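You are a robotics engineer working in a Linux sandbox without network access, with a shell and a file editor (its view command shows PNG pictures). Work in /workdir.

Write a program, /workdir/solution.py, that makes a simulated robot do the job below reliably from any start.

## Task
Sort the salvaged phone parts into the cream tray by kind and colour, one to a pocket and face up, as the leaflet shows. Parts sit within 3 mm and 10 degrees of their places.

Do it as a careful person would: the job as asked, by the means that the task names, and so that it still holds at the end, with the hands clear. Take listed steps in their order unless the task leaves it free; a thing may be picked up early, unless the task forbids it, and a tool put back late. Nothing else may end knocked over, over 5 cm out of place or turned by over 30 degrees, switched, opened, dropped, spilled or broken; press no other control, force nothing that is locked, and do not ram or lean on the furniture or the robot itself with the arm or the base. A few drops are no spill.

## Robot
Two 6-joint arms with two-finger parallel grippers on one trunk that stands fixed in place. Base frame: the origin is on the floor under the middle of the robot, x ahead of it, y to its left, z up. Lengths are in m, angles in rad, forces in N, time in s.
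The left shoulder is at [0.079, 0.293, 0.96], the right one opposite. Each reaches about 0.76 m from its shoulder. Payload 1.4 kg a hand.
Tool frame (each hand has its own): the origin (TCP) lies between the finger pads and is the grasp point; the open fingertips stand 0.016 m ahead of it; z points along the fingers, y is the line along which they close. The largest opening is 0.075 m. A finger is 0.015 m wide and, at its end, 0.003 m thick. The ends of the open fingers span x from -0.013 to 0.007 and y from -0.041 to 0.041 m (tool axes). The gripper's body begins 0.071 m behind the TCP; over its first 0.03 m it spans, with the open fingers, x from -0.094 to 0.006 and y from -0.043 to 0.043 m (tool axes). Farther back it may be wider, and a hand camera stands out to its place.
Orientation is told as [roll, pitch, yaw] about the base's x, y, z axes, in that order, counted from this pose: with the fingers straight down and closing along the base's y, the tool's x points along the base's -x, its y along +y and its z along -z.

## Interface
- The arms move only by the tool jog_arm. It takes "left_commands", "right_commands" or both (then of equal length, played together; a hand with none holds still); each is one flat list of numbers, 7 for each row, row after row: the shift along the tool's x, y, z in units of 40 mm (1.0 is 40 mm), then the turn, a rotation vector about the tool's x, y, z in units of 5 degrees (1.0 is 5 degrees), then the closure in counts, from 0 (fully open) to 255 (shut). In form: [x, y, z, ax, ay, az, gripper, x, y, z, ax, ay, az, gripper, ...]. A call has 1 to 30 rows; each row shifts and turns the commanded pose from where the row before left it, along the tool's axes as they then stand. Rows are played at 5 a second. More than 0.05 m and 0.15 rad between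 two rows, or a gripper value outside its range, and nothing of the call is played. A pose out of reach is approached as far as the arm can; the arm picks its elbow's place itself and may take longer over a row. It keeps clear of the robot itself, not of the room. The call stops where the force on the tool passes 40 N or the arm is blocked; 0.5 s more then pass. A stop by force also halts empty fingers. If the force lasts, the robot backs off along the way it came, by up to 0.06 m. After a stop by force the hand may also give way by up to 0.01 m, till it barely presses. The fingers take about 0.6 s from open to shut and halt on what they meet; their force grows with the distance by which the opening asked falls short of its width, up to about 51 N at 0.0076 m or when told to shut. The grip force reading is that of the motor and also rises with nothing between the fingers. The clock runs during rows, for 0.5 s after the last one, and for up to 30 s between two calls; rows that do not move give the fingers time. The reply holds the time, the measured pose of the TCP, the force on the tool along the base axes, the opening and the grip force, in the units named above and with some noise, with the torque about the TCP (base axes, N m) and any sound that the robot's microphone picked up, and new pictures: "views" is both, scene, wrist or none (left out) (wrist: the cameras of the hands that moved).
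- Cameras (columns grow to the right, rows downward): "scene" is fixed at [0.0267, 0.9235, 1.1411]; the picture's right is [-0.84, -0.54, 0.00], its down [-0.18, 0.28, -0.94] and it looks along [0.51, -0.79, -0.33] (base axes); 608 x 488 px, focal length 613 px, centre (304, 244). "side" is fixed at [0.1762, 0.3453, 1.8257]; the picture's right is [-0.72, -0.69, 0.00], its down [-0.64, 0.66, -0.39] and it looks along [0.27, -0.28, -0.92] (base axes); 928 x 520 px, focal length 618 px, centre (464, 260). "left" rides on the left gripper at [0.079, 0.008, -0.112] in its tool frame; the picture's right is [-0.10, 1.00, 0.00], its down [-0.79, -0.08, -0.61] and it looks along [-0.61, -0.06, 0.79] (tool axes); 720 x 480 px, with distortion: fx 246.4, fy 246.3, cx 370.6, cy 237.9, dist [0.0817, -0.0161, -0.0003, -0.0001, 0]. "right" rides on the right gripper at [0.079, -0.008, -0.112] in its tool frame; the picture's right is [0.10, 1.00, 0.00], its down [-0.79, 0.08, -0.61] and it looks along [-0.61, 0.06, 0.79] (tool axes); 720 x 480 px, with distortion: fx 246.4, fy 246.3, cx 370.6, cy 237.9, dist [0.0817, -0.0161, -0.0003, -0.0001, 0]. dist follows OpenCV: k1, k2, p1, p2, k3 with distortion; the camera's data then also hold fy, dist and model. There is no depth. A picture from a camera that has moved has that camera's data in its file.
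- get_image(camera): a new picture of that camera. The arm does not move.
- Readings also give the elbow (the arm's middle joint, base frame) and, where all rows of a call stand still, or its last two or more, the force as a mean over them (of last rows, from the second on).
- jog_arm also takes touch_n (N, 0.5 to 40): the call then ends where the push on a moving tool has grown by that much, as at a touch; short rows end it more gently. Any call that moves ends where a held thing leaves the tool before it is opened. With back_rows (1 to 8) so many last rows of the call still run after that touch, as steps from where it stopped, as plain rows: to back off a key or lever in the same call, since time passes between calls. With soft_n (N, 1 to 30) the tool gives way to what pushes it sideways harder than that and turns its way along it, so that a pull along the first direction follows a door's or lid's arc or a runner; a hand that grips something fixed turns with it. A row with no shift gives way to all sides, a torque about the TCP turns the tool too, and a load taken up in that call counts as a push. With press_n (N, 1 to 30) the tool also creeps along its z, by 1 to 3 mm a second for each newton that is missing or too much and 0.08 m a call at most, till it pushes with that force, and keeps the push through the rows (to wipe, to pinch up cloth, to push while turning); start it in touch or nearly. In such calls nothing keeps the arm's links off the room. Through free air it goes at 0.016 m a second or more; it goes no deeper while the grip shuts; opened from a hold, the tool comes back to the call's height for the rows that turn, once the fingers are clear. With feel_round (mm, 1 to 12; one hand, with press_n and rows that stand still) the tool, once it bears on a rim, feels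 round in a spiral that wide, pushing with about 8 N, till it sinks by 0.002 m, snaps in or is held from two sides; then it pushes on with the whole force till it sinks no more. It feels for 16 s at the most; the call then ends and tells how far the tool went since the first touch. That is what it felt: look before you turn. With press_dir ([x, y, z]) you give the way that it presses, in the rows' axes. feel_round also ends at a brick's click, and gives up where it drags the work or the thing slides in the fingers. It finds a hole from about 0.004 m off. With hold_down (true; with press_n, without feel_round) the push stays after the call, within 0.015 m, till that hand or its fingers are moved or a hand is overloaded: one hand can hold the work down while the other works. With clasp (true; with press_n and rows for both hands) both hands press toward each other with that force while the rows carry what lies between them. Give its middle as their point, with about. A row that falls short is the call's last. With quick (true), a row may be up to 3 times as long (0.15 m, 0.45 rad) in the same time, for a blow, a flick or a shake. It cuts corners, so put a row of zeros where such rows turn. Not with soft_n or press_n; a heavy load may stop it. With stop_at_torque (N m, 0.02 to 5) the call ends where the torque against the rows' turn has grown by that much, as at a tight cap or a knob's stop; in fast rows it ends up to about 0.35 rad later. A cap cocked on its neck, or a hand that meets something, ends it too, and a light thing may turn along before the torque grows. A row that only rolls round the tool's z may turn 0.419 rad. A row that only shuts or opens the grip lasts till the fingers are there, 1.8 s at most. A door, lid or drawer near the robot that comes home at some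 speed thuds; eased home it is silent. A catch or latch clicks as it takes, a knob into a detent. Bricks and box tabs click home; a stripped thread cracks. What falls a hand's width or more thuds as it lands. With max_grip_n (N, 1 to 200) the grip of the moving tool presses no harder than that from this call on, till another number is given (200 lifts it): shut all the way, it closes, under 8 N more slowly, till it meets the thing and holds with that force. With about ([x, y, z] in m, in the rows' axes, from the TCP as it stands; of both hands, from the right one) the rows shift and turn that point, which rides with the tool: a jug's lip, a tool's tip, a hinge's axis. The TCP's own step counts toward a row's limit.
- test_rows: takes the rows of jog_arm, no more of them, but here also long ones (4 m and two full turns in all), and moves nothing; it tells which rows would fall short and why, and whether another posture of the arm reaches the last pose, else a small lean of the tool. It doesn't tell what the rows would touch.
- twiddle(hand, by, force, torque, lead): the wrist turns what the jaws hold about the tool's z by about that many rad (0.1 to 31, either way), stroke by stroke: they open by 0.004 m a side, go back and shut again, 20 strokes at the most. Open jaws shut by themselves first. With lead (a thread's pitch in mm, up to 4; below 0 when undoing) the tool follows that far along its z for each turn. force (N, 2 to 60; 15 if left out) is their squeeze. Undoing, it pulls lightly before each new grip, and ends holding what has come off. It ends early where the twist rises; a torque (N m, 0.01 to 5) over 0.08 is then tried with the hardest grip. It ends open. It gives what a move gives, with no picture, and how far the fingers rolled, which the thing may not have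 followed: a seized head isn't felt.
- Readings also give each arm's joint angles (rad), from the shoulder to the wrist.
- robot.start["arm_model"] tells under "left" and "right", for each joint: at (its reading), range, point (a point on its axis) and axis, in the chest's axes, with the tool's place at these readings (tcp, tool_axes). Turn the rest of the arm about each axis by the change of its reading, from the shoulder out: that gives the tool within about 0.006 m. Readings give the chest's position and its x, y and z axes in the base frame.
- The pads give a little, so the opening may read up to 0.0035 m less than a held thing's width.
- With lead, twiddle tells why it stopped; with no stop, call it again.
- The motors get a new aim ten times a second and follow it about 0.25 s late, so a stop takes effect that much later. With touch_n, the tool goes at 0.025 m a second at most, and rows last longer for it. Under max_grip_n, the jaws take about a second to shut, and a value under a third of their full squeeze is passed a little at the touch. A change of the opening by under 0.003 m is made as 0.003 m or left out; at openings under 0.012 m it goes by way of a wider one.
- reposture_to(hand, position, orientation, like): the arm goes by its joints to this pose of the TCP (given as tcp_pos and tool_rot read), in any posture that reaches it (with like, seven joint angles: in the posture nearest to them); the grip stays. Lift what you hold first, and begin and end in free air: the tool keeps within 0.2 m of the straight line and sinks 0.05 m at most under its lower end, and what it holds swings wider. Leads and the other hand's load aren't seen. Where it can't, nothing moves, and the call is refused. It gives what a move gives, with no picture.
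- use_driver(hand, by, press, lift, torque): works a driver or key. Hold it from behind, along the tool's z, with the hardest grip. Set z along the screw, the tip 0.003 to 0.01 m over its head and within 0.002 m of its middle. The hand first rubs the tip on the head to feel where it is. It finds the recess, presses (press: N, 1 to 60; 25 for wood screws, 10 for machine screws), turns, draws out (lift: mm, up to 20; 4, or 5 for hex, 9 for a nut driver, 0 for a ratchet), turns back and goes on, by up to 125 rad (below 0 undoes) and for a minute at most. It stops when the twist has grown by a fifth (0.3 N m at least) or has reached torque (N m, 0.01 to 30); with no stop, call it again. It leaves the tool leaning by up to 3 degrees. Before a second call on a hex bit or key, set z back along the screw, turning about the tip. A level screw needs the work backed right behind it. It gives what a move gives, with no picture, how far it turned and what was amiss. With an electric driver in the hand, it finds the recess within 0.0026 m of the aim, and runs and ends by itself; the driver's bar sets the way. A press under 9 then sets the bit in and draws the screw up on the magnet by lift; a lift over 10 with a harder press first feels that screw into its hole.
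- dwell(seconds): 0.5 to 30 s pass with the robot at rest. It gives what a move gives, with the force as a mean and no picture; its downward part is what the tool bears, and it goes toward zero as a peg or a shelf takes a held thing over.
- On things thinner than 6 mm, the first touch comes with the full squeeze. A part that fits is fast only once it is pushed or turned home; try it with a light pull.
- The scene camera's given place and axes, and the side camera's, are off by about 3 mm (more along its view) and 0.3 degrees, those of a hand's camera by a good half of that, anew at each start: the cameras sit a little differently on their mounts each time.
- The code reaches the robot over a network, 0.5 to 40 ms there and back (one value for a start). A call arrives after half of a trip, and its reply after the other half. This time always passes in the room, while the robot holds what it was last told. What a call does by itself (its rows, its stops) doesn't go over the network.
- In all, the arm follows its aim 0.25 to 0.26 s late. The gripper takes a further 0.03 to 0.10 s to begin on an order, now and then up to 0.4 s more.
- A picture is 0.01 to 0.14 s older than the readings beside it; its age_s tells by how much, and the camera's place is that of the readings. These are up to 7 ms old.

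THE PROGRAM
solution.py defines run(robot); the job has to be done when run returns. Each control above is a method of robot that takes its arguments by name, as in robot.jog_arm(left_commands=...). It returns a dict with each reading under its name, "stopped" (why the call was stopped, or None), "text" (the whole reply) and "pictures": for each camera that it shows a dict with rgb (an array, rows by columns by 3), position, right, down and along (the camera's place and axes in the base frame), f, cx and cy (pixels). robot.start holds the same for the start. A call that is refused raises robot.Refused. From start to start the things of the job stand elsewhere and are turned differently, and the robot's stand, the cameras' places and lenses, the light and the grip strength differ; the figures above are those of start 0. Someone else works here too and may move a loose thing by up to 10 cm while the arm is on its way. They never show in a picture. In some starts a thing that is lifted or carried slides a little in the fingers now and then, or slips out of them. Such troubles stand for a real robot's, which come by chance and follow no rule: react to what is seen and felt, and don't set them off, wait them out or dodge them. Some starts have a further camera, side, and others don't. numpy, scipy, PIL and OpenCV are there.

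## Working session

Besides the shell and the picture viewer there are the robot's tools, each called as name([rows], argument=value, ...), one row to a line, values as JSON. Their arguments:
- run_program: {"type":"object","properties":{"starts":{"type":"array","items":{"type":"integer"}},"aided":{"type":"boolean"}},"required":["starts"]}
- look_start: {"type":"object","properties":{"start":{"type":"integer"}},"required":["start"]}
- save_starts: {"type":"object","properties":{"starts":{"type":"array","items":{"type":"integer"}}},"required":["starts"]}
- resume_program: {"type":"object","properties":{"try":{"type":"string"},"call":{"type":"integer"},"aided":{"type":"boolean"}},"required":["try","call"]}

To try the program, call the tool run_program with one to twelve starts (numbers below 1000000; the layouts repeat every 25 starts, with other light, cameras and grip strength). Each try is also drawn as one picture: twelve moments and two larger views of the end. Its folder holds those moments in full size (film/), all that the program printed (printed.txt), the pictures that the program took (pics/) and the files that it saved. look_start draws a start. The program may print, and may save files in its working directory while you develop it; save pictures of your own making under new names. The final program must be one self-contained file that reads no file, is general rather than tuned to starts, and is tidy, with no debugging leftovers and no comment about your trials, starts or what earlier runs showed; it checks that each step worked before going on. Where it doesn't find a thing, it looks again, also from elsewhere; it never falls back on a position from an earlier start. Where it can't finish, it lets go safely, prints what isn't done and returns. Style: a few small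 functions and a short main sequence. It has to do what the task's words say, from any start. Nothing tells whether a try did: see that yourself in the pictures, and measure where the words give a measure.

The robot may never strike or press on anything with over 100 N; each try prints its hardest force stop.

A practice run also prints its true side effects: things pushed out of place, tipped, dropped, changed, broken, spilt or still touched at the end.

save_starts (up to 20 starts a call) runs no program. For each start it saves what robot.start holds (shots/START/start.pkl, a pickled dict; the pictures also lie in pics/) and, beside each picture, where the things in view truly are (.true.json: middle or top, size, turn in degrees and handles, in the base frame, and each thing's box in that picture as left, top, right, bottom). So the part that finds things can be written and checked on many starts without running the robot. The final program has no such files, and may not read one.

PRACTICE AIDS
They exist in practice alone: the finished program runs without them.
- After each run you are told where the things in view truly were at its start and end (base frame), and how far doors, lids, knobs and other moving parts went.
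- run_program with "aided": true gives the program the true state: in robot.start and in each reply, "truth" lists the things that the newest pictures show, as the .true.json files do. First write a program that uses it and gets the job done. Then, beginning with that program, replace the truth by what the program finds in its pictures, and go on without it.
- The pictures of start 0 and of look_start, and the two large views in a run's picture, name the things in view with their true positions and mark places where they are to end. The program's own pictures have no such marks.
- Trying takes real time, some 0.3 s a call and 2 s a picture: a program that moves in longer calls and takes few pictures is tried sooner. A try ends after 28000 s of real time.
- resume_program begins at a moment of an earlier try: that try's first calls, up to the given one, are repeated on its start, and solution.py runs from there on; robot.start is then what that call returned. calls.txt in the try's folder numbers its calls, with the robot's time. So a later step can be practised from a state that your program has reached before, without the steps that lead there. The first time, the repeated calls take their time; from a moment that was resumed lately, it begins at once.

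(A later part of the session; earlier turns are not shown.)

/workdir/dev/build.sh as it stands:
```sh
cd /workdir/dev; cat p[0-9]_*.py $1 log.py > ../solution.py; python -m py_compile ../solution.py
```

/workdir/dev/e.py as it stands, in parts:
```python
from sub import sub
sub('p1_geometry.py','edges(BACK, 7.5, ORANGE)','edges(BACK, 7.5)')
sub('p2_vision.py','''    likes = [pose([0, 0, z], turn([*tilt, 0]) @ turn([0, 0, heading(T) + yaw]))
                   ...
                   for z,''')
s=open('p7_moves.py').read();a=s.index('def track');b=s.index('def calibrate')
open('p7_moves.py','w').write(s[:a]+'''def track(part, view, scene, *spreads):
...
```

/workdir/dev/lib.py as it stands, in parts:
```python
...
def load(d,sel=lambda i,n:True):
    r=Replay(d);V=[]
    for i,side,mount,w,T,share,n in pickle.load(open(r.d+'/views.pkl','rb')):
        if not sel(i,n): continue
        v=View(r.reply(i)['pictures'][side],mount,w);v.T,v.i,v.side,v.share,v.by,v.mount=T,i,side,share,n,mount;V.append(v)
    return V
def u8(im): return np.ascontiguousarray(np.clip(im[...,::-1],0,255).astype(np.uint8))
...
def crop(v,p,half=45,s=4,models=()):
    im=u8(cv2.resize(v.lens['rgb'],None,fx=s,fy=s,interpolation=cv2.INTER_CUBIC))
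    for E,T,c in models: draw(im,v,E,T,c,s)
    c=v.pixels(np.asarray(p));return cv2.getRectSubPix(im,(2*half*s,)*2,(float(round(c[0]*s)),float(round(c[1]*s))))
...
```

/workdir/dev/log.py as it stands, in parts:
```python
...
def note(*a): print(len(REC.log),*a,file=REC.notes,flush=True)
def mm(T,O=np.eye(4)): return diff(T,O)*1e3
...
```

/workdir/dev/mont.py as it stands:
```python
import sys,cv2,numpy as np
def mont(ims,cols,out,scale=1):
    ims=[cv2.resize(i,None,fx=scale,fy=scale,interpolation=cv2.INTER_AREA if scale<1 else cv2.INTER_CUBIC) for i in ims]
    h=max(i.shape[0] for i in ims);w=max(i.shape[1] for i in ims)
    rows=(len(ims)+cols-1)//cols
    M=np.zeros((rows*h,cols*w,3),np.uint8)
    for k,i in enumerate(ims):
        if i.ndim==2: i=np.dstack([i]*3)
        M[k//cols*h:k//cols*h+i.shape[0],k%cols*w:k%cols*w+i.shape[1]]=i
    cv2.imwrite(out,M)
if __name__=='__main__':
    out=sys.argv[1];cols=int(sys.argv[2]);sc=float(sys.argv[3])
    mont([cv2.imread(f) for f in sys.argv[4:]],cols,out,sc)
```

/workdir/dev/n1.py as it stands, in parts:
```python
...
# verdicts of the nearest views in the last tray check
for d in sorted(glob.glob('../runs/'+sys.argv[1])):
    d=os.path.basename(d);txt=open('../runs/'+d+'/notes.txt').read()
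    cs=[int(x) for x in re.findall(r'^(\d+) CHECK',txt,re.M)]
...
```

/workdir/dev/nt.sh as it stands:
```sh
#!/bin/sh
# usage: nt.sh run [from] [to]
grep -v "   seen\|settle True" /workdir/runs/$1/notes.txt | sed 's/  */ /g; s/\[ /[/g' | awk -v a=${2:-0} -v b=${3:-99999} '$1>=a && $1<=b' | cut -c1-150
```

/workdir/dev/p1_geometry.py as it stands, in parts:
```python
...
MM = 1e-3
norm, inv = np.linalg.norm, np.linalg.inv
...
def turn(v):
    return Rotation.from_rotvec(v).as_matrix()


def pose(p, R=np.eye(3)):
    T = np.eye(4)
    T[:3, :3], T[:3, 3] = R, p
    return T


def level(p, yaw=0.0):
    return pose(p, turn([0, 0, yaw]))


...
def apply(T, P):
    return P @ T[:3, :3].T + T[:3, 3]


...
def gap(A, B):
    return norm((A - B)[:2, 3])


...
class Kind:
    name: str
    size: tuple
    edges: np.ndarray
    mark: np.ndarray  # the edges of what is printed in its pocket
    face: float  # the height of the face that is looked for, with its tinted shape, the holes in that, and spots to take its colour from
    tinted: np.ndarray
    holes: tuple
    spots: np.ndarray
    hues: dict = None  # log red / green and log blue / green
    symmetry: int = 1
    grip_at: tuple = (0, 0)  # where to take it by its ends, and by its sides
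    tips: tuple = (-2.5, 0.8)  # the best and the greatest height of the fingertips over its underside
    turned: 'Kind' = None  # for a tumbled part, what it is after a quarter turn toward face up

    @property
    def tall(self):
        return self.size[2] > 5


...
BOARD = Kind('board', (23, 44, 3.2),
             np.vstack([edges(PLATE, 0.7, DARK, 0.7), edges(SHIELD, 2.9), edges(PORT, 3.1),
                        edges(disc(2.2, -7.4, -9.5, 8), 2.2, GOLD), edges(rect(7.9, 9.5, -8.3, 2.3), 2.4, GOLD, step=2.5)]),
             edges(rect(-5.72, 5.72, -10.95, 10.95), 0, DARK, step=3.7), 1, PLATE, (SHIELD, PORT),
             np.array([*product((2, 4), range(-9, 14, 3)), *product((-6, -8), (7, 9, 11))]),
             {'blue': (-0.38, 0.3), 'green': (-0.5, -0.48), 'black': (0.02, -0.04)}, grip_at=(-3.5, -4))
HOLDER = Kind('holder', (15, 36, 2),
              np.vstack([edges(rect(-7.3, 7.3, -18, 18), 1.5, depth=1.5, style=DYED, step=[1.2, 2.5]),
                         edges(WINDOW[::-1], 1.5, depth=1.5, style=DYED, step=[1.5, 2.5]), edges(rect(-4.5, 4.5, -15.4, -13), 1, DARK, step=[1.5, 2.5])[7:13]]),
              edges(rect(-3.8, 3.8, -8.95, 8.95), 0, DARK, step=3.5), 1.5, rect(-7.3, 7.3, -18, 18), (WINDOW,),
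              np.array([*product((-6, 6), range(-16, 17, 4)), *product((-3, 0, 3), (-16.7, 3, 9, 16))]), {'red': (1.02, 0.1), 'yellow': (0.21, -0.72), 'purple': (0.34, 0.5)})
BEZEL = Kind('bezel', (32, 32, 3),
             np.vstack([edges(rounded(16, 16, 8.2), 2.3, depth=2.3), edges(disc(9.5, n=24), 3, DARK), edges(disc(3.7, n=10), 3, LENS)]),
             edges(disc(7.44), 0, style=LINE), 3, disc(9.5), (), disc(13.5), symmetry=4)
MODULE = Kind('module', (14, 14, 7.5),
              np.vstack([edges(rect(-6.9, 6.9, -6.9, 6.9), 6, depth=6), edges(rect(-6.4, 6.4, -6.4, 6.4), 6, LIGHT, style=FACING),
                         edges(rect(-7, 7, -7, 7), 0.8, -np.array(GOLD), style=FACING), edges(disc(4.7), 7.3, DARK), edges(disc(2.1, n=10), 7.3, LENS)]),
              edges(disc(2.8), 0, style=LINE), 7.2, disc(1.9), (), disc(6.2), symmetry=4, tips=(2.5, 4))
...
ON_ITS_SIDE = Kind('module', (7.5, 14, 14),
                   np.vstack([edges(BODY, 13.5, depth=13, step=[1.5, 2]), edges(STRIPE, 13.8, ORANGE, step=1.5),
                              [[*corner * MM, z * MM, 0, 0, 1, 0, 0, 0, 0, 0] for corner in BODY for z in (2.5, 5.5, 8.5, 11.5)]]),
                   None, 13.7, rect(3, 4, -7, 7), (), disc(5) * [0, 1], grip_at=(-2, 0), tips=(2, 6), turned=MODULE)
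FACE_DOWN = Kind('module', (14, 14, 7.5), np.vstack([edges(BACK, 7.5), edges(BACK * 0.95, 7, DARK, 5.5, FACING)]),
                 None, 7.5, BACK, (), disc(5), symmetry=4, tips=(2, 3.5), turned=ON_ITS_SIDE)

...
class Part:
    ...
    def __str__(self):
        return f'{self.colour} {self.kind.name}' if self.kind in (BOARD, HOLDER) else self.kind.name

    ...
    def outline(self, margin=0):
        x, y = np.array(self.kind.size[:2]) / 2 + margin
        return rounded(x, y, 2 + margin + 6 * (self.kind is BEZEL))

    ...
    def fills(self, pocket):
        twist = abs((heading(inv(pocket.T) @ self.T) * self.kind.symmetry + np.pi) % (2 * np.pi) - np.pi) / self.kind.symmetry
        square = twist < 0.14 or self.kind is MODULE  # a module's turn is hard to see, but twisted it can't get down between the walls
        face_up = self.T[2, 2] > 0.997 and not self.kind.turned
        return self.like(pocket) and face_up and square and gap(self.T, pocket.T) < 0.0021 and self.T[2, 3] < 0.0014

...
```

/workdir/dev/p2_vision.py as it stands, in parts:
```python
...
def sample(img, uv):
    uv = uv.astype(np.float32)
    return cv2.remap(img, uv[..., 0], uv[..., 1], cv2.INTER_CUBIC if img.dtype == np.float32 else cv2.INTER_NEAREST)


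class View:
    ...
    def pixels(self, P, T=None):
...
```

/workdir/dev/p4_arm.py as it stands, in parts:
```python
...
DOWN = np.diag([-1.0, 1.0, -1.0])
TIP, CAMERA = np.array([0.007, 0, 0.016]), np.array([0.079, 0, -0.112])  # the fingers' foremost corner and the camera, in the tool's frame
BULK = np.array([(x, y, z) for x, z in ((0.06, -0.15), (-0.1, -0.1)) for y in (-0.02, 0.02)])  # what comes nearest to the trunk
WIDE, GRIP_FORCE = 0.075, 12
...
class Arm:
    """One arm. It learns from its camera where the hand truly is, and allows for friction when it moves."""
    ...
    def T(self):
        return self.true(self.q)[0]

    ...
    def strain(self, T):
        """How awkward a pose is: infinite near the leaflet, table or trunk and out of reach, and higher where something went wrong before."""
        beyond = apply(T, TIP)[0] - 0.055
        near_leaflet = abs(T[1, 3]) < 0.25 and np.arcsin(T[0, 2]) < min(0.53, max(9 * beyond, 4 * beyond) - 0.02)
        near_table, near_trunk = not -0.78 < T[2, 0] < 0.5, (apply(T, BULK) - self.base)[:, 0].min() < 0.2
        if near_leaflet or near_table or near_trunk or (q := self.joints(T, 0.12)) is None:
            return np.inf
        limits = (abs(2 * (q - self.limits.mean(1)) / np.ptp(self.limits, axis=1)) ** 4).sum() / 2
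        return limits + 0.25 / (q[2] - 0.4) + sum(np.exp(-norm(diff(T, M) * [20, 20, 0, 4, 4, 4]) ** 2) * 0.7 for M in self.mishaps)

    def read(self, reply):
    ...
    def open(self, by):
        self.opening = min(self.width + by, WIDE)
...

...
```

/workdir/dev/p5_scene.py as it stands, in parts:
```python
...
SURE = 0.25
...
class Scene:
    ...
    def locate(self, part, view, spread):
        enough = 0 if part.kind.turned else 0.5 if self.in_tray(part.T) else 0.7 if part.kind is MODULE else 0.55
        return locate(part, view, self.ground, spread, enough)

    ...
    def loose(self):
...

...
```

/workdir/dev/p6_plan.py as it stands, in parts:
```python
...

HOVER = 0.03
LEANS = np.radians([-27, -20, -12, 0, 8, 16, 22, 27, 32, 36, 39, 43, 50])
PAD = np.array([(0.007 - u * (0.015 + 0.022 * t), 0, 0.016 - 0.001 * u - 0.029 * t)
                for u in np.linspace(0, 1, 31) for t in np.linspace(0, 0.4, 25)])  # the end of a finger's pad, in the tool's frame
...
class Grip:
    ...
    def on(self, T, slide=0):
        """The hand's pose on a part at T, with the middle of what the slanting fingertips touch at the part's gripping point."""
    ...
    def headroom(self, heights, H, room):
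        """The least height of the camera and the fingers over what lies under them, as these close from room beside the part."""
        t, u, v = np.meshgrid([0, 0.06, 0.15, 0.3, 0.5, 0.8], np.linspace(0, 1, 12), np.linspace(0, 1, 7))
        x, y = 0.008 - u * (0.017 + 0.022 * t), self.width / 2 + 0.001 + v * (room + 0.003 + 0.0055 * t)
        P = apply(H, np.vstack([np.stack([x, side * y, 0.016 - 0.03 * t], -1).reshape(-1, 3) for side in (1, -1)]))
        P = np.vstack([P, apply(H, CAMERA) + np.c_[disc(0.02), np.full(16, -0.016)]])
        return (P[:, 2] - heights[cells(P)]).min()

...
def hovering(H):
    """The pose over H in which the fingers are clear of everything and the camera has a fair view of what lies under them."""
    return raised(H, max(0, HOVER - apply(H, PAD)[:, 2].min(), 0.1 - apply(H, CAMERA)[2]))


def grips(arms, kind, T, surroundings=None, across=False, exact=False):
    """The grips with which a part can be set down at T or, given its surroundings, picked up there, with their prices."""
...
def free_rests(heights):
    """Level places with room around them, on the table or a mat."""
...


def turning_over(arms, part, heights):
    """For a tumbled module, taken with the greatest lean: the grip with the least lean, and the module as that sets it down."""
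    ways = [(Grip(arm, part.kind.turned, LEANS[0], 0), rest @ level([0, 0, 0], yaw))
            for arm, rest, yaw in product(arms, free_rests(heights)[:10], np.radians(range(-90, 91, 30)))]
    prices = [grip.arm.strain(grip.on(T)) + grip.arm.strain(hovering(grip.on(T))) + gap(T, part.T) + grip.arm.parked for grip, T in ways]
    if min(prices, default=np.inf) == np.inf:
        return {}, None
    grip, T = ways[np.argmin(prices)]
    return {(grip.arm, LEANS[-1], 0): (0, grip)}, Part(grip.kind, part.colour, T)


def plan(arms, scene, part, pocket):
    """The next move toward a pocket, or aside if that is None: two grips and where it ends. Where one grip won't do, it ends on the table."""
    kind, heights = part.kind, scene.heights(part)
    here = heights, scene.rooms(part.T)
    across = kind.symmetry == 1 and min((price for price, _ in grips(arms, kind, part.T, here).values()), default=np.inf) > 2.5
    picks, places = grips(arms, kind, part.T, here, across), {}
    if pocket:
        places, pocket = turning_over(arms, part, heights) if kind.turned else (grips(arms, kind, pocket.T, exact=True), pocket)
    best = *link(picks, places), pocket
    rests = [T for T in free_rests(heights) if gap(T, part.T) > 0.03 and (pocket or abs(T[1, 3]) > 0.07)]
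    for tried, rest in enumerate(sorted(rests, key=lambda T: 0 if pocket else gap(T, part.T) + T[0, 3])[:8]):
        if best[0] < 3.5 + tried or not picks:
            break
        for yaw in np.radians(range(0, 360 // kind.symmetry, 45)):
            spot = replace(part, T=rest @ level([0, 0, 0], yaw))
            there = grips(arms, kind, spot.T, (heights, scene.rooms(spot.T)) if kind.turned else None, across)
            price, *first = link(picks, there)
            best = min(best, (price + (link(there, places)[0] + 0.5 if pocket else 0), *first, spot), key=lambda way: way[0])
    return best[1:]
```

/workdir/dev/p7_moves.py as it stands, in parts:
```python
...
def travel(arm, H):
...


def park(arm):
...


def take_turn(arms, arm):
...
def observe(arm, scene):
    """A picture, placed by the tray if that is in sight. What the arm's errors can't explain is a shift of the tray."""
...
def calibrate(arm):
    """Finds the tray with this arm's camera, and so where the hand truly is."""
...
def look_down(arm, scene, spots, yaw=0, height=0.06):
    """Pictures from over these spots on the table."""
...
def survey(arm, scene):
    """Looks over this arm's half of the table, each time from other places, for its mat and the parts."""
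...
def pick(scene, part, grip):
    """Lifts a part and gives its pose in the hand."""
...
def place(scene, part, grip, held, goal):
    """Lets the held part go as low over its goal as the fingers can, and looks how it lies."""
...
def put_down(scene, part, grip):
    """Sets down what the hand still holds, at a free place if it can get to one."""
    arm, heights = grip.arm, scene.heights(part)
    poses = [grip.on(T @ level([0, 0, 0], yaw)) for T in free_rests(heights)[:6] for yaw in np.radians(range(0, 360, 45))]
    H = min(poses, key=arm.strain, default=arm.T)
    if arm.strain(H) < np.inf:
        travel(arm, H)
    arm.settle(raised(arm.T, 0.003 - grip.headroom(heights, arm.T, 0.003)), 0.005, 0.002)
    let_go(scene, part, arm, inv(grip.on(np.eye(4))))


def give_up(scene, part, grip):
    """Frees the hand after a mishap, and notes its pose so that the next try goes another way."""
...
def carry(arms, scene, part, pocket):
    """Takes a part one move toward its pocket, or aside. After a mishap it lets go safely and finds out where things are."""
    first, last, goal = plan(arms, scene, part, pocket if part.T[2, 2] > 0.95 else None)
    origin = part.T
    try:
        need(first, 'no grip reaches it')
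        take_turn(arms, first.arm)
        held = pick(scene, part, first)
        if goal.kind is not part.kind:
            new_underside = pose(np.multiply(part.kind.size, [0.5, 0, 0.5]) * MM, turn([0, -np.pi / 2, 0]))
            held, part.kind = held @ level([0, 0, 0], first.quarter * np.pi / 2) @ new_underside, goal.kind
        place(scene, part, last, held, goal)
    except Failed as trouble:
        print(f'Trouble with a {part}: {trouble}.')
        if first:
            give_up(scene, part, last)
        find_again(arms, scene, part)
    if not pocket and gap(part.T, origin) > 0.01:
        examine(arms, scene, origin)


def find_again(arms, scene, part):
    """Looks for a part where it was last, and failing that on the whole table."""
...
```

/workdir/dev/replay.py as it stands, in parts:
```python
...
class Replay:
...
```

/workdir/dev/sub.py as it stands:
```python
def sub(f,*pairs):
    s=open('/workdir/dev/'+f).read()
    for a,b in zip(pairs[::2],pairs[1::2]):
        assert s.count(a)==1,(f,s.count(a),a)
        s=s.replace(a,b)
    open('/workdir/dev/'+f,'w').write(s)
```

```bash
cd /workdir/dev; grep -n "turned" p[0-9]_*.py log.py lib.py | cut -c1-170; python - <<'E'
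from sub import sub
sub('p1_geometry.py',
"    turned: 'Kind' = None  # for a tumbled part, what it is after a quarter turn toward face up\n","    tumbled: bool = False\n",
"tips=(2, 6), turned=MODULE)","tips=(2, 6), tumbled=True)",
"tips=(2, 3.5), turned=ON_ITS_SIDE)","tips=(2, 3.5), tumbled=True)",
"not self.kind.turned","not self.kind.tumbled",
"if self.kind in (BOARD, HOLDER) else","if self.kind.hues else",
"6 * (self.kind is BEZEL))","6 * (self.kind.name == 'bezel'))")
sub('p4_arm.py',
"BULK = np.array(",
"BELLY = np.array([(-0.092 * t - 0.008, y, 0.015 - 0.083 * t) for t in np.linspace(0.5, 1, 10) for y in np.linspace(-0.045, 0.045, 15)])  # lowest in a backward lean\nBULK = np.array(",
"        near_table, near_trunk = not -0.78 < T[2, 0] < 0.5, (apply(T, BULK) - self.base)[:, 0].min() < 0.2\n",
"        near_table = T[2, 0] < -0.78 or apply(T, BELLY[-15:])[:, 2].min() < 0.018\n        near_trunk = (apply(T, BULK) - self.base)[:, 0].min() < 0.2\n")
sub('p5_scene.py',"part.kind.turned","part.kind.tumbled")
s=open('p6_plan.py').read()
a=s.index('def turning_over');b=s.index('def plan(')
s=s[:a]+'''def turning_over(arms, kind):
    """The grips that let a tumbled part go once it has been taken with the greatest lean: a module a quarter turn on, a flat part beyond upright."""
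    lean, quarters = (-0.65, [0]) if kind.tall else (OVER, [0, 2])
    return {(arm, LEANS[-1], quarter): (0, Grip(arm, kind, lean, quarter)) for arm, quarter in product(arms, quarters)}


'''+s[b:]
open('p6_plan.py','w').write(s)
sub('p6_plan.py',
"HOVER = 0.03\n","HOVER = 0.03\nOVER = -0.87\n",
"""The least height of the camera and the fingers over""","""The least height of the hand and its camera over""",
"P = np.vstack([P, apply(H, CAMERA) +","P = np.vstack([P, apply(H, BELLY), apply(H, CAMERA) +",
"HOVER - apply(H, PAD)[:, 2].min(),","HOVER - apply(H, np.vstack([PAD, BELLY]))[:, 2].min(),",
"        places, pocket = turning_over(arms, part, heights) if kind.turned else (grips(arms, kind, pocket.T, exact=True), pocket)\n",
"        places = turning_over(arms, kind) if kind.tumbled else grips(arms, kind, pocket.T, exact=True)\n",
"if kind.turned else None","if kind.tumbled else None")
sub('p7_moves.py',
'''    """Sets down what the hand still holds, at a free place if it can get to one."""''',
'''    """Lets go of what the hand holds as low as it can, at a free place if it can get to one."""''',
"""for T in free_rests(heights)[:6] for yaw in np.radians(range(0, 360, 45))]
    H = min(poses, key=arm.strain, default=arm.T)
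    if arm.strain(H) < np.inf:
        travel(arm, H)
""","""for T in free_rests(heights)[:12] for yaw in np.radians(range(0, 360, 30))]
    H = min(poses, key=lambda H: arm.strain(hovering(H)) - 200 * grip.headroom(heights, H, 0.003) + 2 * gap(H, np.eye(4)), default=arm.T)
    if arm.strain(hovering(H)) < np.inf and travel(arm, H):
        observe(arm, scene)
""",
"""        if goal.kind is not part.kind:
            new_underside = pose(np.multiply(part.kind.size, [0.5, 0, 0.5]) * MM, turn([0, -np.pi / 2, 0]))
            held, part.kind = held @ level([0, 0, 0], first.quarter * np.pi / 2) @ new_underside, goal.kind
        place(scene, part, last, held, goal)
""","""        if part.kind.tumbled and goal is pocket:
            put_down(scene, part, last)
            find_again(arms, scene, part)
        else:
            place(scene, part, last, held, goal)
""")
s=open('log.py').read().replace('.kind.turned','.kind.tumbled');open('log.py','w').write(s)
E
cat > flip.py <<'E'


def mess(arms, scene, part, lean):
    global OVER
    OVER = np.radians(lean)
    part.kind = replace(part.kind, tumbled=True)
    for _ in range(3):
        first, last, goal = plan(arms, scene, part, scene.pockets[0])
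        if not first: return
        take_turn(arms, first.arm)
        try:
            held = pick(scene, part, first)
            if goal is scene.pockets[0]:
                put_down(scene, part, last)
                note('MESS', part, lean, mm(part.T), 'hand', mm(first.arm.T, pose([0, 0, 0], DOWN)))
                arm = arms[int(part.T[1, 3] < -0.04)]; take_turn(arms, arm)
                for yaw in (0, 0.7, -0.7): look_down(arm, scene, [part.T[:2, 3]], yaw, 0.04)
                part.trust = 1; part.done = True
                return
            place(scene, part, last, held, goal)
        except Failed: give_up(scene, part, last); part.done = True; return


def run(robot):
    scene, arms = Scene(), [Arm(robot, side) for side in ('left', 'right')]
    for arm in arms:
        take_turn(arms, arm); calibrate(arm); survey(arm, scene)
    scene.surveys += 1
    for k, kind in enumerate([BOARD, HOLDER, BEZEL] * 3):
        parts = [p for p in scene.loose() if p.kind is kind and p.trust > SURE]
        done = [p.colour for p in scene.loose() if p.kind.name == kind.name and p.kind.tumbled]
        mess(arms, scene, min(parts, key=lambda p: (p.colour in done) + abs(p.T[0, 3] - .05)), (-50, -55, -45)[k // 3])
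    for arm in arms: park(arm)
E
sh build.sh flip.py; cat > n3.py <<'E'
from lib import *
r=Replay('031_start78');arms=[Arm(r,s) for s in('left','right')]
for a in arms: a.errors[13:15]=[-.53,-.11]
for lean in (-37,-45,-50,-55):
  for a in arms:
    for y in (-.25,-.1,0,.1,.25):
        g=Grip(a,HOLDER,np.radians(lean),0)
        print(lean,a.side,y,np.array([a.strain(hovering(g.on(level([-.155,y,-.007],yaw)))) for yaw in np.radians(range(-120,121,30))]))
E
python n3.py
```

```text
p1_geometry.py:117:    turned: 'Kind' = None  # for a tumbled part, what it is after a quarter turn toward face up
p1_geometry.py:151:                   None, 13.7, rect(3, 4, -7, 7), (), disc(5) * [0, 1], grip_at=(-2, 0), tips=(2, 6), turned=MODULE)
p1_geometry.py:153:                 None, 7.5, BACK, (), disc(5), symmetry=4, tips=(2, 3.5), turned=ON_ITS_SIDE)
p1_geometry.py:192:        face_up = self.T[2, 2] > 0.997 and not self.kind.turned
p4_arm.py:127:        turned = (self.q - before) * way > 0.001
p4_arm.py:128:        self.steps, self.urge = self.steps + 1, way * np.minimum(urge + 0.003, 0.018) * ~turned
p4_arm.py:129:        self.aim = self.aim + turned * np.clip(self.q + way * LAG - SAG - self.aim, -0.02, 0.02) * max(0.12, 1 / (self.steps + 0.5))
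p5_scene.py:41:        enough = 0 if part.kind.turned else 0.5 if self.in_tray(part.T) else 0.7 if part.kind is MODULE else 0.55
p6_plan.py:90:    ways = [(Grip(arm, part.kind.turned, LEANS[0], 0), rest @ level([0, 0, 0], yaw))
p6_plan.py:106:        places, pocket = turning_over(arms, part, heights) if kind.turned else (grips(arms, kind, pocket.T, exact=True), pocket)
p6_plan.py:114:            there = grips(arms, kind, spot.T, (heights, scene.rooms(spot.T)) if kind.turned else None, across)
p7_moves.py:163:    """A part's pose in the tool's frame after the fingers have centred it and turned it square to their pads."""
log.py:86:    note('PLAN',kn(part.kind) if part.kind.turned else part,mm(part.T),round(part.trust,2),a and (a.arm.side,round(np.degrees(a.lean)),a.quarter,b.quarter),'to'
log.py:105:        if p.T[1,3]*arm.sign>-.03 and p.trust>.15: note('   seen',kn(p.kind) if p.kind.turned else p,mm(p.T),round(p.trust,2))
log.py:110:        if gap(p.T,T)<.04 or gap(p.T,T)<.12 and p.trust>SURE and p in scene.loose(): note('   there',kn(p.kind) if p.kind.turned else p,mm(p.T),round(p.trust,2
-37 left -0.25 [inf inf inf inf inf inf 0.7 inf inf]
-37 left -0.1 [0.8 inf inf inf inf 1.  0.4 inf inf]
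-37 left 0 [0.3 0.7 inf inf inf 0.6 0.3 0.5 inf]
-37 left 0.1 [0.3 0.3 0.6 inf inf 0.6 0.3 0.3 inf]
-37 left 0.25 [0.6 0.3 0.3 0.6 inf inf 0.5 0.3 0.3]
-37 right -0.25 [inf 0.4 0.3 0.6 inf inf inf 0.5 0.3]
-37 right -0.1 [inf inf 0.4 inf inf inf inf inf 1.2]
-37 right 0 [inf inf 0.6 inf inf inf inf inf inf]
-37 right 0.1 [inf inf inf inf inf inf inf inf inf]
-37 right 0.25 [inf inf inf inf inf inf inf inf inf]
-45 left -0.25 [inf inf inf inf inf inf 0.7 inf inf]
-45 left -0.1 [inf inf inf inf inf inf 0.4 inf inf]
-45 left 0 [0.4 inf inf inf inf inf 0.3 0.5 inf]
-45 left 0.1 [0.3 0.4 inf inf inf inf 0.4 0.3 inf]
-45 left 0.25 [0.6 0.3 0.4 inf inf inf inf 0.3 0.3]
-45 right -0.25 [inf 0.4 0.3 inf inf inf inf 0.7 0.3]
-45 right -0.1 [inf inf 0.4 inf inf inf inf inf inf]
-45 right 0 [inf inf 0.6 inf inf inf inf inf inf]
-45 right 0.1 [inf inf inf inf inf inf inf inf inf]
-45 right 0.25 [inf inf inf inf inf inf inf inf inf]
-50 left -0.25 [inf inf inf inf inf inf 0.7 inf inf]
-50 left -0.1 [inf inf inf inf inf inf 0.4 inf inf]
-50 left 0 [0.4 inf inf inf inf inf 0.4 0.5 inf]
-50 left 0.1 [0.3 0.5 inf inf inf inf 0.5 0.3 inf]
-50 left 0.25 [0.6 0.3 0.5 inf inf inf inf 0.4 0.3]
-50 right -0.25 [inf 0.4 0.4 inf inf inf inf inf 0.3]
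-50 right -0.1 [inf inf 0.4 inf inf inf inf inf inf]
-50 right 0 [inf inf 0.6 inf inf inf inf inf inf]
-50 right 0.1 [inf inf 1.5 inf inf inf inf inf inf]
-50 right 0.25 [inf inf inf inf inf inf inf inf inf]
-55 left -0.25 [inf inf inf inf inf inf 0.7 inf inf]
-55 left -0.1 [inf inf inf inf inf inf 0.4 inf inf]
-55 left 0 [0.5 inf inf inf inf inf 0.4 0.5 inf]
-55 left 0.1 [0.3 0.6 inf inf inf inf 0.6 0.3 inf]
-55 left 0.25 [0.6 0.3 0.7 inf inf inf inf 0.5 0.3]
-55 right -0.25 [inf 0.4 0.5 inf inf inf inf inf 0.4]
-55 right -0.1 [inf inf 0.5 inf inf inf inf inf inf]
-55 right 0 [inf inf 0.6 inf inf inf inf inf inf]
-55 right 0.1 [inf inf inf inf inf inf inf inf inf]
-55 right 0.25 [inf inf inf inf inf inf inf inf inf]
```

```bash
cd /workdir/dev; python - <<'E'
from sub import sub
sub('p7_moves.py',"for T in free_rests(heights)[:12] for yaw in np.radians(range(0, 360, 30))]","for T in free_rests(heights) for yaw in np.radians(range(0, 360, 30))]")
E
sh build.sh flip.py
```

```text
(no output)
```

run_program(starts=[75,82])

```text
start 75: the program ran to its end; ended at 498 s after 242 calls; force stops 0; side effects: none; picture: runs/032_start75/film.png
truly, at the start (base frame, m): charge port board middle [0.572, -0.245, 0.732], turned 81.0 degrees; charge port board middle [0.637, -0.241, 0.732], turned -103.0 degrees; charge port board middle [0.596, 0.468, 0.732], turned 106.0 degrees; charge port board middle [0.658, 0.474, 0.732], turned 106.0 degrees; charge port board middle [0.609, 0.378, 0.732], turned -79.0 degrees; charge port board middle [0.473, 0.456, 0.732], turned -91.0 degrees; dual sim holder middle [0.504, -0.156, 0.731], turned -89.0 degrees; dual sim holder middle [0.571, -0.152, 0.731], turned 94.0 degrees; dual sim holder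 middle [0.51, -0.249, 0.731], turned 91.0 degrees; dual sim holder middle [0.415, 0.451, 0.731], turned -105.0 degrees; dual sim holder middle [0.634, -0.149, 0.731], turned -98.0 degrees; dual sim holder middle [0.664, 0.383, 0.731], turned 80.0 degrees; camera bezel middle [0.386, -0.163, 0.731], turned -105.0 degrees; camera module middle [0.347, 0.237, 0.724], turned -137.0 degrees; camera bezel middle [0.387, -0.255, 0.731], turned -75.0 degrees; camera module middle [0.349, 0.106, 0.724], turned 101.0 degrees
truly, at the end (base frame, m): charge port board middle [0.356, 0.001, 0.722], turned -128.0 degrees; charge port board middle [0.637, -0.241, 0.732], turned -103.0 degrees; charge port board middle [0.367, 0.168, 0.722], turned -15.0 degrees; charge port board middle [0.658, 0.474, 0.732], turned 106.0 degrees; charge port board middle [0.606, 0.376, 0.732], turned -79.0 degrees; charge port board middle [0.473, 0.456, 0.732], turned -91.0 degrees; dual sim holder middle [0.504, -0.156, 0.731], turned -89.0 degrees; dual sim holder middle [0.38, 0.059, 0.721], turned -120.0 degrees; dual sim holder middle [0.511, -0.249, 0.731], turned 91.0 degrees; dual sim holder middle [0.415, 0.451, 0.731], turned -105.0 degrees; dual sim holder middle [0.628, -0.148, 0.731], turned -97.0 degrees; dual sim holder middle [0.664, 0.383, 0.731], turned 80.0 degrees; camera bezel middle [0.386, -0.163, 0.731], turned -105.0 degrees; camera module middle [0.347, 0.237, 0.724], turned -137.0 degrees; camera bezel middle [0.385, -0.254, 0.731], turned -75.0 degrees; camera module middle [0.349, 0.106, 0.724], turned 101.0 degrees

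start 82: the program ran to its end; ended at 539 s after 266 calls; force stops 0; side effects: none; picture: runs/032_start82/film.png
truly, at the start (base frame, m): charge port board middle [0.541, -0.246, 0.732], turned 85.0 degrees; charge port board middle [0.605, -0.238, 0.732], turned -100.0 degrees; charge port board middle [0.531, 0.472, 0.732], turned 99.0 degrees; charge port board middle [0.594, 0.47, 0.732], turned 99.0 degrees; charge port board middle [0.533, 0.38, 0.732], turned -86.0 degrees; charge port board middle [0.408, 0.475, 0.732], turned -98.0 degrees; dual sim holder middle [0.467, -0.161, 0.731], turned -85.0 degrees; dual sim holder middle [0.534, -0.154, 0.731], turned 98.0 degrees; dual sim holder middle [0.48, -0.254, 0.731], turned 94.0 degrees; dual sim holder middle [0.35, 0.476, 0.731], turned -112.0 degrees; dual sim holder middle [0.596, -0.146, 0.731], turned -94.0 degrees; dual sim holder middle [0.589, 0.378, 0.731], turned 73.0 degrees; camera bezel middle [0.35, -0.176, 0.731], turned -101.0 degrees; camera module middle [0.642, 0.491, 0.724], turned -105.0 degrees; camera bezel middle [0.357, -0.268, 0.731], turned -71.0 degrees; camera module middle [0.627, -0.049, 0.724], turned 23.0 degrees
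truly, at the end (base frame, m): charge port board middle [0.544, -0.245, 0.732], turned 85.0 degrees; charge port board middle [0.605, -0.238, 0.732], turned -100.0 degrees; charge port board middle [0.326, 0.191, 0.731], turned -27.0 degrees; charge port board middle [0.594, 0.47, 0.732], turned 99.0 degrees; charge port board middle [0.334, 0.005, 0.722], turned 114.0 degrees; charge port board middle [0.408, 0.475, 0.732], turned -98.0 degrees; dual sim holder middle [0.468, -0.16, 0.731], turned -85.0 degrees; dual sim holder middle [0.338, -0.078, 0.721], turned -146.0 degrees; dual sim holder middle [0.481, -0.254, 0.731], turned 94.0 degrees; dual sim holder middle [0.35, 0.476, 0.731], turned -112.0 degrees; dual sim holder middle [0.597, -0.145, 0.731], turned -94.0 degrees; dual sim holder middle [0.588, 0.379, 0.731], turned 72.0 degrees; camera bezel middle [0.351, -0.174, 0.731], turned -102.0 degrees; camera module middle [0.642, 0.491, 0.724], turned -105.0 degrees; camera bezel middle [0.359, -0.253, 0.73], turned -75.0 degrees; camera module middle [0.627, -0.049, 0.724], turned 23.0 degrees
```

```bash
cd /workdir/dev; for s in 75 82; do ./nt.sh 032_start$s 55 999 | grep -v "obs\|refind\|in hand\|LIES" | cut -c1-140; done
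```

```text
55 locate board blue share 0.61 moved [0.4 -0.5 -0.1 1.2] z 3.1 tilt 0.5 | loc None view 54
59 shut 43.2 tip [48.6 -355.5 1.8]
66 MESS blue board -50 [-153.9 -119.4 -7. 0. 0. -531.9] hand [-157.6 -118.1 65.6 -1137.9 315.1 2388.7]
74 PLAN holder [42.2 -262.3 3.3 6.7 -0.4 -3070.4] 0.72 ('right', 50, 2, 2) to [86.9 100.3 0. ] s 0.8
76 locate holder red share 0.68 moved [0.1 0.4 -0.3 -2.9] z 3.0 tilt 1.5 | loc 0.96 [-0.9 0.4 0.8] view 75
80 shut 35.2 tip [43.1 -261.7 0.2]
87 MESS red holder -50 [-153.9 -45.9 -7. 0. 0. -528.6] hand [-153.8 -45.1 62.7 -1111.2 306.6 2404.9]
93 PLAN bezel [-45.9 256.2 2. 13.9 2.4 328.3] 0.65 ('left', 50, 0, 0) to [86.9 100.3 0. ] s 0.8
97 locate bezel black share 0.71 moved [-1.4 -0.7 1. -0. ] z 3.0 tilt 0.9 | loc 0.82 [-1.9 -0.7 3.1] view 96
103 shut 31.5 tip [-47.7 256.1 -1.2]
109 MESS bezel -50 [-156.4 171.3 -7. -0. -0. -2097.4] hand [-155.2 169.7 67.1 929.4 513.4 -1929.7]
116 PLAN board [66.6 360. 2.7 -3.3 0.9 -2855.4] 0.42 ('left', 50, 2, 2) to [86.9 100.3 0. ] s 0.8
118 locate board green share 0.53 moved [0.1 -0.3 -0.1 -3.3] z 2.6 tilt 0.3 | loc None view 117
123 shut 43.3 tip [71.3 361.2 0.7]
130 MESS green board -55 [-159.9 66.7 -7. 0. 0. 1057.1] hand [-161.6 62.2 75.3 986.8 590. -1904.2]
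136 PLAN holder [106.4 -257.6 2.8 -5.2 20.4 -137.1] 0.47 ('right', 50, 0, 0) to [86.9 100.3 0. ] s 0.8
139 locate holder purple share 0.58 moved [-1.8 -0.8 -0.6 -1.8] z 2.2 tilt 1.3 | loc None view 138
144 shut 35.1 tip [105.2 -258.1 0.9]
151 MESS purple holder -55 [104.2 -258.6 3. 0. 0. -128.5] hand [94.5 -255.9 90. -48.8 -884. -120.9]
157 PLAN bezel [-86.3 -269.6 2.5 -22.2 4.9 -149.2] 0.71 ('right', 50, 0, 0) to [86.9 100.3 0. ] s 0.8
160 locate bezel black share 0.75 moved [-0.6 0.2 0.2 -6.5] z 2.7 tilt 1.0 | loc 0.86 [0.1 0.8 0.9] view 159
166 shut 31.2 tip [-86.1 -268.9 0.1]
173 MESS bezel -55 [-84.5 -270.6 3. 0. 0. -171.3] hand [-96.5 -267.7 88.7 -88.3 -852.3 -152.5]
179 PLAN board [79.7 267.6 2.3 -3.9 6.2 195.8] 0.52 ('left', 50, 0, 0) to [86.9 100.3 0. ] s 0.8
182 locate board black share 0.68 moved [0.1 0.9 0.3 3.2] z 2.6 tilt 0.4 | loc None view 181
187 shut 43.2 tip [78.4 268.2 0.6]
193 MESS black board -45 [81.5 268.8 3. 0. 0. 195.3] hand [71.3 266.3 89.5 77.4 -862. 185.6]
199 PLAN holder [-17.9 -359.3 2.9 3.8 -2.8 -3133.9] 0.68 ('right', 50, 2, 2) to [86.9 100.3 0. ] s 0.8
202 locate holder yellow share 0.67 moved [-2.1 -1.1 -0.6 3.1] z 2.3 tilt 2.0 | loc None view 201
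207 shut 35.2 tip [-16.6 -360.5 1.5]
214 MESS yellow holder -45 [-9.4 -360.4 3. -0. -0. -3131.5] hand [-21.3 -360.4 90.7 4.8 -871.3 8.7]
220 PLAN bezel [-142.6 -365.2 2.6 -11.5 -2.4 272.5] 0.75 ('right', 50, 0, 0) to [86.9 100.3 0. ] s 0.9
223 locate bezel black share 0.78 moved [-0.6 -0.8 0.2 -16.4] z 2.8 tilt 1.1 | loc 0.71 [0.2 -0.3 0.8] view 222
228 shut 31.5 tip [-141.2 -365.6 1.1]
235 MESS bezel -45 [-135.3 -363.3 3. 0. 0. 259.9] hand [-147.1 -366.5 85.7 125.3 -823.7 238.5]
242 END 279 s
55 mats {'left': array([-12.1, 318.5, -29.4]), 'right': array([-4.8, -317.9, 125.6])}
55 PLAN board [51. 363.1 2.9 -6.2 0.6 -2969.3] 0.47 ('left', 50, 2, 2) to [86.9 100.3 0. ] s 0.5
58 locate board green share 0.5 moved [-3.1 -0.3 -0.3 13. ] z 2.7 tilt 0.9 | loc None view 57
63 shut 43.5 tip [51.2 363.1 0.7]
71 MESS green board -50 [-158.2 65.7 -7. 0. 0. 1062.1] hand [-158.8 60.2 65.2 904.2 512.4 -1925.3]
77 PLAN holder [55. -263.7 3.3 12. 3.5 -3005.8] 0.87 ('right', 50, 2, 2) to [86.9 100.3 0. ] s 0.8
81 locate holder red share 0.74 moved [0.5 0.9 -0.5 2.7] z 2.8 tilt 0.9 | loc 0.94 [0.5 -0.4 0.9] view 80
85 shut 35.4 tip [56. -263.1 -0.2]
89 TRAY MOVED [-6.8 1.4 0. 0. 0. 4.8]
92 MESS red holder -50 [-151.9 -186.3 -7. 0. 0. -1044.3] hand [-151.4 -183.6 67.9 -937.5 494.6 1927.5]
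98 TRAY MOVED [-0.4 -2.2 0. 0. 0. 0.9]
98 PLAN bezel [-72.5 273.9 2.4 15.3 6.2 196. ] 0.75 ('left', 50, 0, 0) to [86.4 98.2 0.9] s 0.8
102 locate bezel black share 0.76 moved [-1.8 -2.5 0.2 4. ] z 2.6 tilt 1.3 | loc 0.76 [-0.9 -3.8 2. ] view 101
107 shut 31.3 tip [-72.7 271.6 1.6]
115 MESS bezel -50 [-151.2 -46.7 -7. -0. -0. -2607.2] hand [-151. -46.8 62.9 1108.2 264.6 -2389.4]
122 TRAY MOVED [-3.5 1.2 0. 0. 0. -1.2]
124 PLAN board [53.5 271.4 3.2 2.2 -4.8 79.2] 0.67 ('left', 50, 0, 0) to [83.5 101.4 -1.2] s 0.8
128 locate board black share 0.7 moved [-1.4 -0.4 -0.5 6.3] z 2.6 tilt 0.3 | loc None view 127
132 shut 43.2 tip [48.9 270.5 -0.2]
138 go failed False [4.7 3.7 -2.2 -6.9 5.6 14.6]
145 MESS black board -55 [-150.1 -110.6 -7. -0. -0. -2612.7] hand [-146.6 -107. 69.7 1193.2 322.7 -2366.7]
153 PLAN holder [1.5 -364.8 2.4 5.1 -15.8 -3069. ] 0.63 ('right', 50, 2, 2) to [83.5 101.4 -1.2] s 0.8
156 locate holder yellow share 0.73 moved [0.8 0.5 0.8 7.4] z 3.3 tilt 1.3 | loc None view 155
161 shut 35.4 tip [4.3 -364.3 1.1]
168 MESS yellow holder -55 [10.5 -364. 3. -0. -0. -3064.3] hand [-0.7 -365. 92.8 42.6 -887.4 66.5]
174 PLAN bezel [-73. -279.5 3. -0.5 3.3 -107. ] 0.71 ('right', 50, 0, 0) to [83.5 101.4 -1.2] s 0.8
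177 locate bezel black share 0.72 moved [-3.9 1.5 -0.1 22.3] z 2.9 tilt 1.2 | loc 0.85 [-4.1 1.8 -1.6] view 176
183 shut 31.3 tip [-74.3 -277.2 2. ]
190 MESS bezel -55 [-69.3 -278.2 3. 0. 0. -110.5] hand [-78.4 -272.7 90.4 -49. -878.7 -94.5]
196 PLAN board [61.3 -355.9 3.2 -11.3 3.3 3061.3] 0.36 ('right', 50, 2, 2) to [83.5 101.4 -1.2] s 0.7
198 locate board blue share 0.61 moved [-1.3 -0.4 -0.6 15. ] z 2.7 tilt 0.2 | loc None view 197
203 shut 43.2 tip [64.6 -357. 0.9]
210 MESS blue board -45 [73.3 -356.4 3. 0. 0. 3071.7] hand [61.3 -355.2 92.2 -32.4 -881.6 -65.4]
216 PLAN holder [106.8 265.7 2.2 19. 32. 2840.9] 0.49 ('left', 50, 2, 2) to [83.5 101.4 -1.2] s 0.8
220 locate holder purple share 0.8 moved [0.4 3.9 0.1 8.7] z 2.3 tilt 0.4 | loc 0.93 [-2.9 -0.2 0. ] view 219
232 shut 35.4 tip [107.3 270.3 0.6]
238 MESS purple holder -45 [111.1 268.4 3. 0. 0. 2826.5] hand [101. 273.2 87.5 -158.8 -841.9 -284.3]
244 PLAN bezel [-122.7 -378.4 2.7 28.2 1.5 332.1] 0.86 ('left', 50, 3, 0) to [83.5 101.4 -1.2] s 0.8
246 locate bezel black share 0.48 moved [4.3 -9.3 0.5 -84.4] z 3.2 tilt 1.4 | loc None view 245
261 shut 0.0 tip [-116.7 -391.7 5.6]
261 FAILED the fingers missed it
262 shut 0.0 tip [-116.7 -391.7 5.7]
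266 END 303 s
```

```bash
cd /workdir/dev; cat > n4.py <<'E'
from lib import *
import re
ims=[]
for d in sys.argv[1:]:
    d=os.path.basename(glob.glob('../runs/'+d)[0])
    for l in open('../runs/'+d+'/notes.txt'):
        if 'MESS' in l and 'hand' in l:
            i=int(l.split()[0]);p=np.array(l.split('[')[1].split(']')[0].split(),float)[:3]*MM
            if p[2]>0: continue
            for v in load(d,lambda k,n:i<=k<i+8)[:2]:
                im=crop(v,p,90,2);cv2.putText(im,f'{v.i} '+l.split('MESS')[1].split('[')[0],(3,14),0,.5,(255,255,255));ims.append(im)
mont(ims,4,'m1.png')
E
python n4.py 032_start75 032_start82
```

```text
(no output)
```

View /workdir/dev/m1.png

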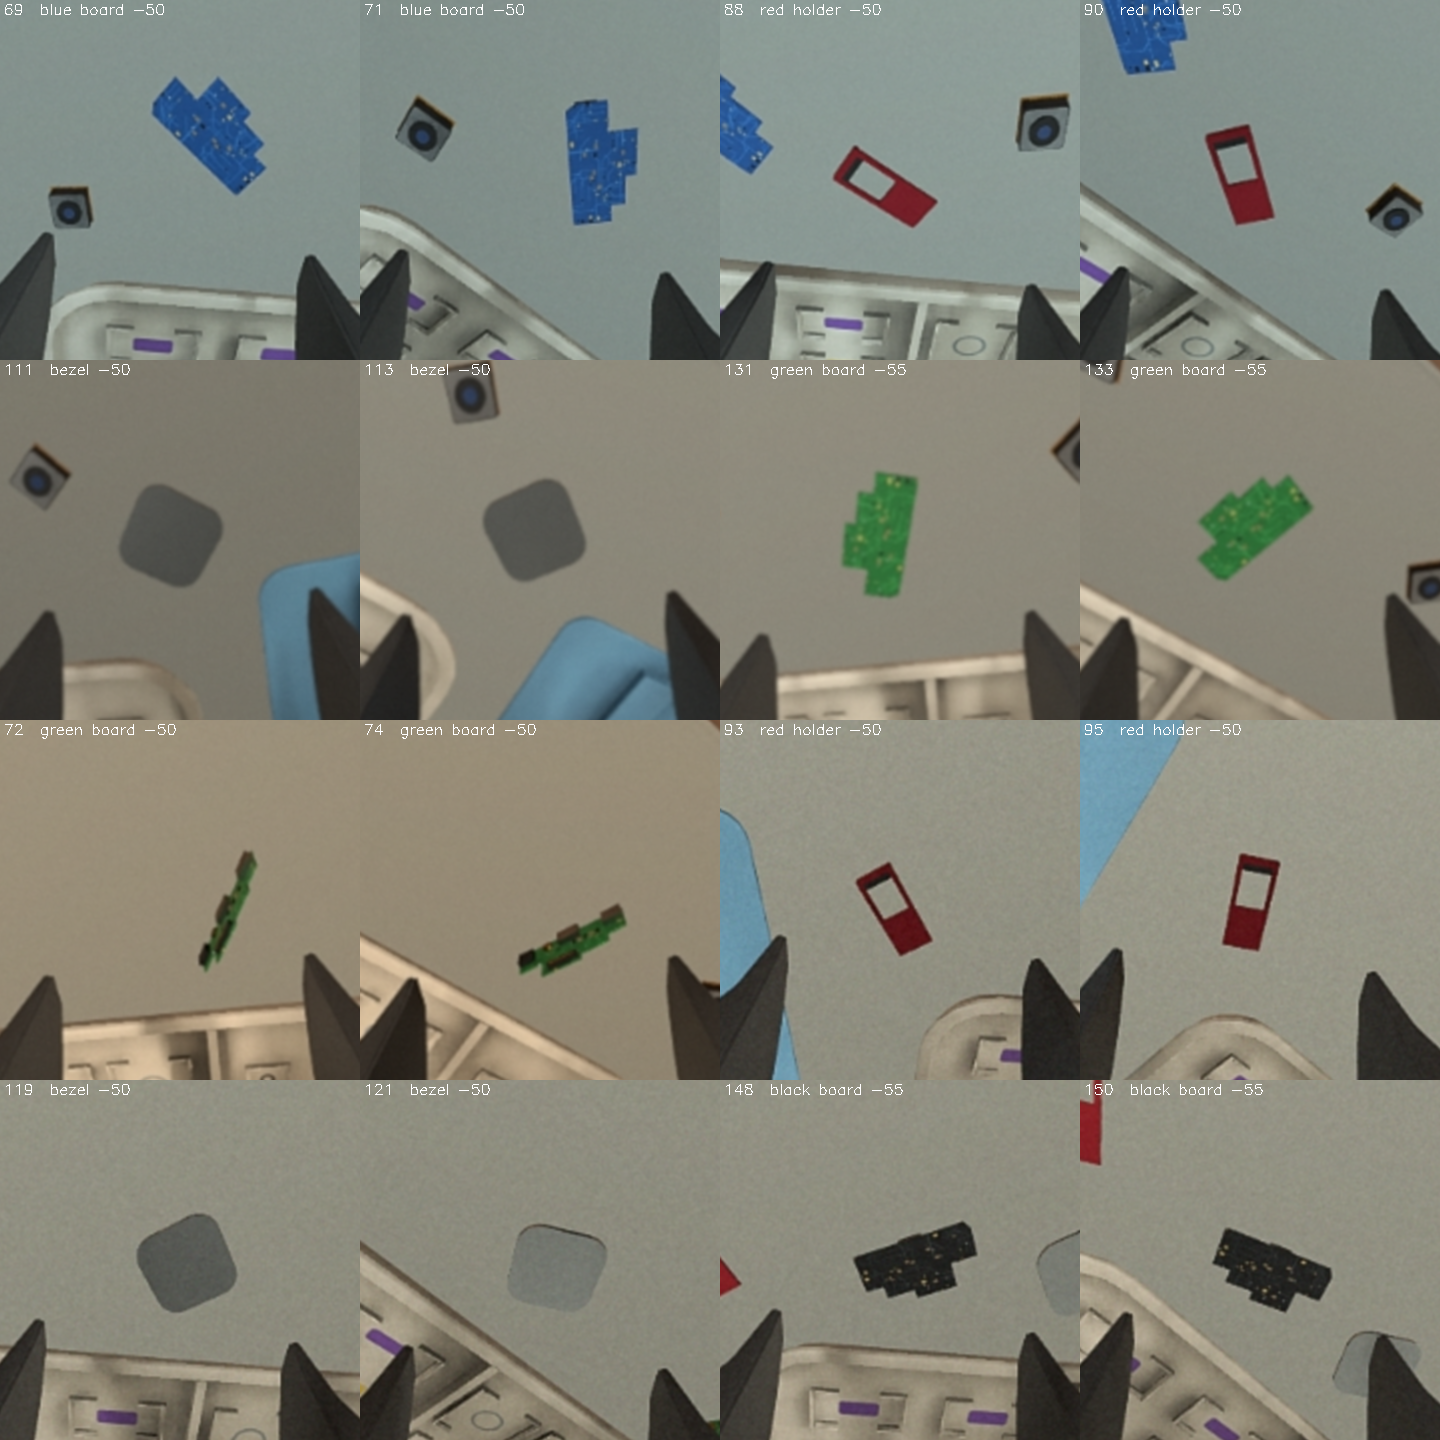

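```bash
cd /workdir/dev; cat > n5.py <<'E'
from lib import *
# rectified patches of all holders that were located
out=[]
xs,ys=np.arange(-9,9.1,.25),np.arange(0,20.1,.25)
G=np.stack(np.meshgrid(xs,ys,1.5),-1)[:,:,0]*MM
for d in sorted(glob.glob('../runs/'+sys.argv[1])):
    d=os.path.basename(d);locs,_=pickle.load(open('../runs/'+d+'/locs.pkl','rb'))
    L=[l for l in locs if l[1]=='holder' and l[6]>.45];ids={l[0] for l in L}
    V={v.i:v for v in load(d,lambda i,n:i in ids)}
    for l in L:
        v=V[l[0]];T=l[5]
        out.append((d,v.i,v.by,l[2],T,apply(inv(T),v.T[:3,3]),sample(v.img,v.pixels(apply(T,G))).astype(np.float16)))
pickle.dump(out,open(sys.argv[2],'wb'));print(len(out))
E
python n5.py '031*' a.pkl & (python n5.py '030*' b.pkl;  python n5.py '027*' c.pkl) ; wait
cat > n6.py <<'E'
from lib import *
D=sum((pickle.load(open(f,'rb')) for f in ('a.pkl','b.pkl','c.pkl')),[])
rng=np.random.default_rng(1);ims=[]
dn=[e for e in D if e[0]=='031_start78' and e[3]=='purple' and e[1]>434 and e[4][1,3]<-.1]
for e in dn[:12]+[D[k] for k in rng.choice(len(D),72)]:
    p=e[6].astype(np.float32);p=p/np.median(p[25:55,22:50].max(2))*150
    im=cv2.resize(u8(p),None,fx=1.7,fy=1.7);cv2.putText(im,e[0][-2:]+' '+str(e[1]),(3,12),0,.4,(0,0,0));ims.append(im)
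mont(ims,12,'m1.png')
E
python n6.py
```

```text
209
400
151
```

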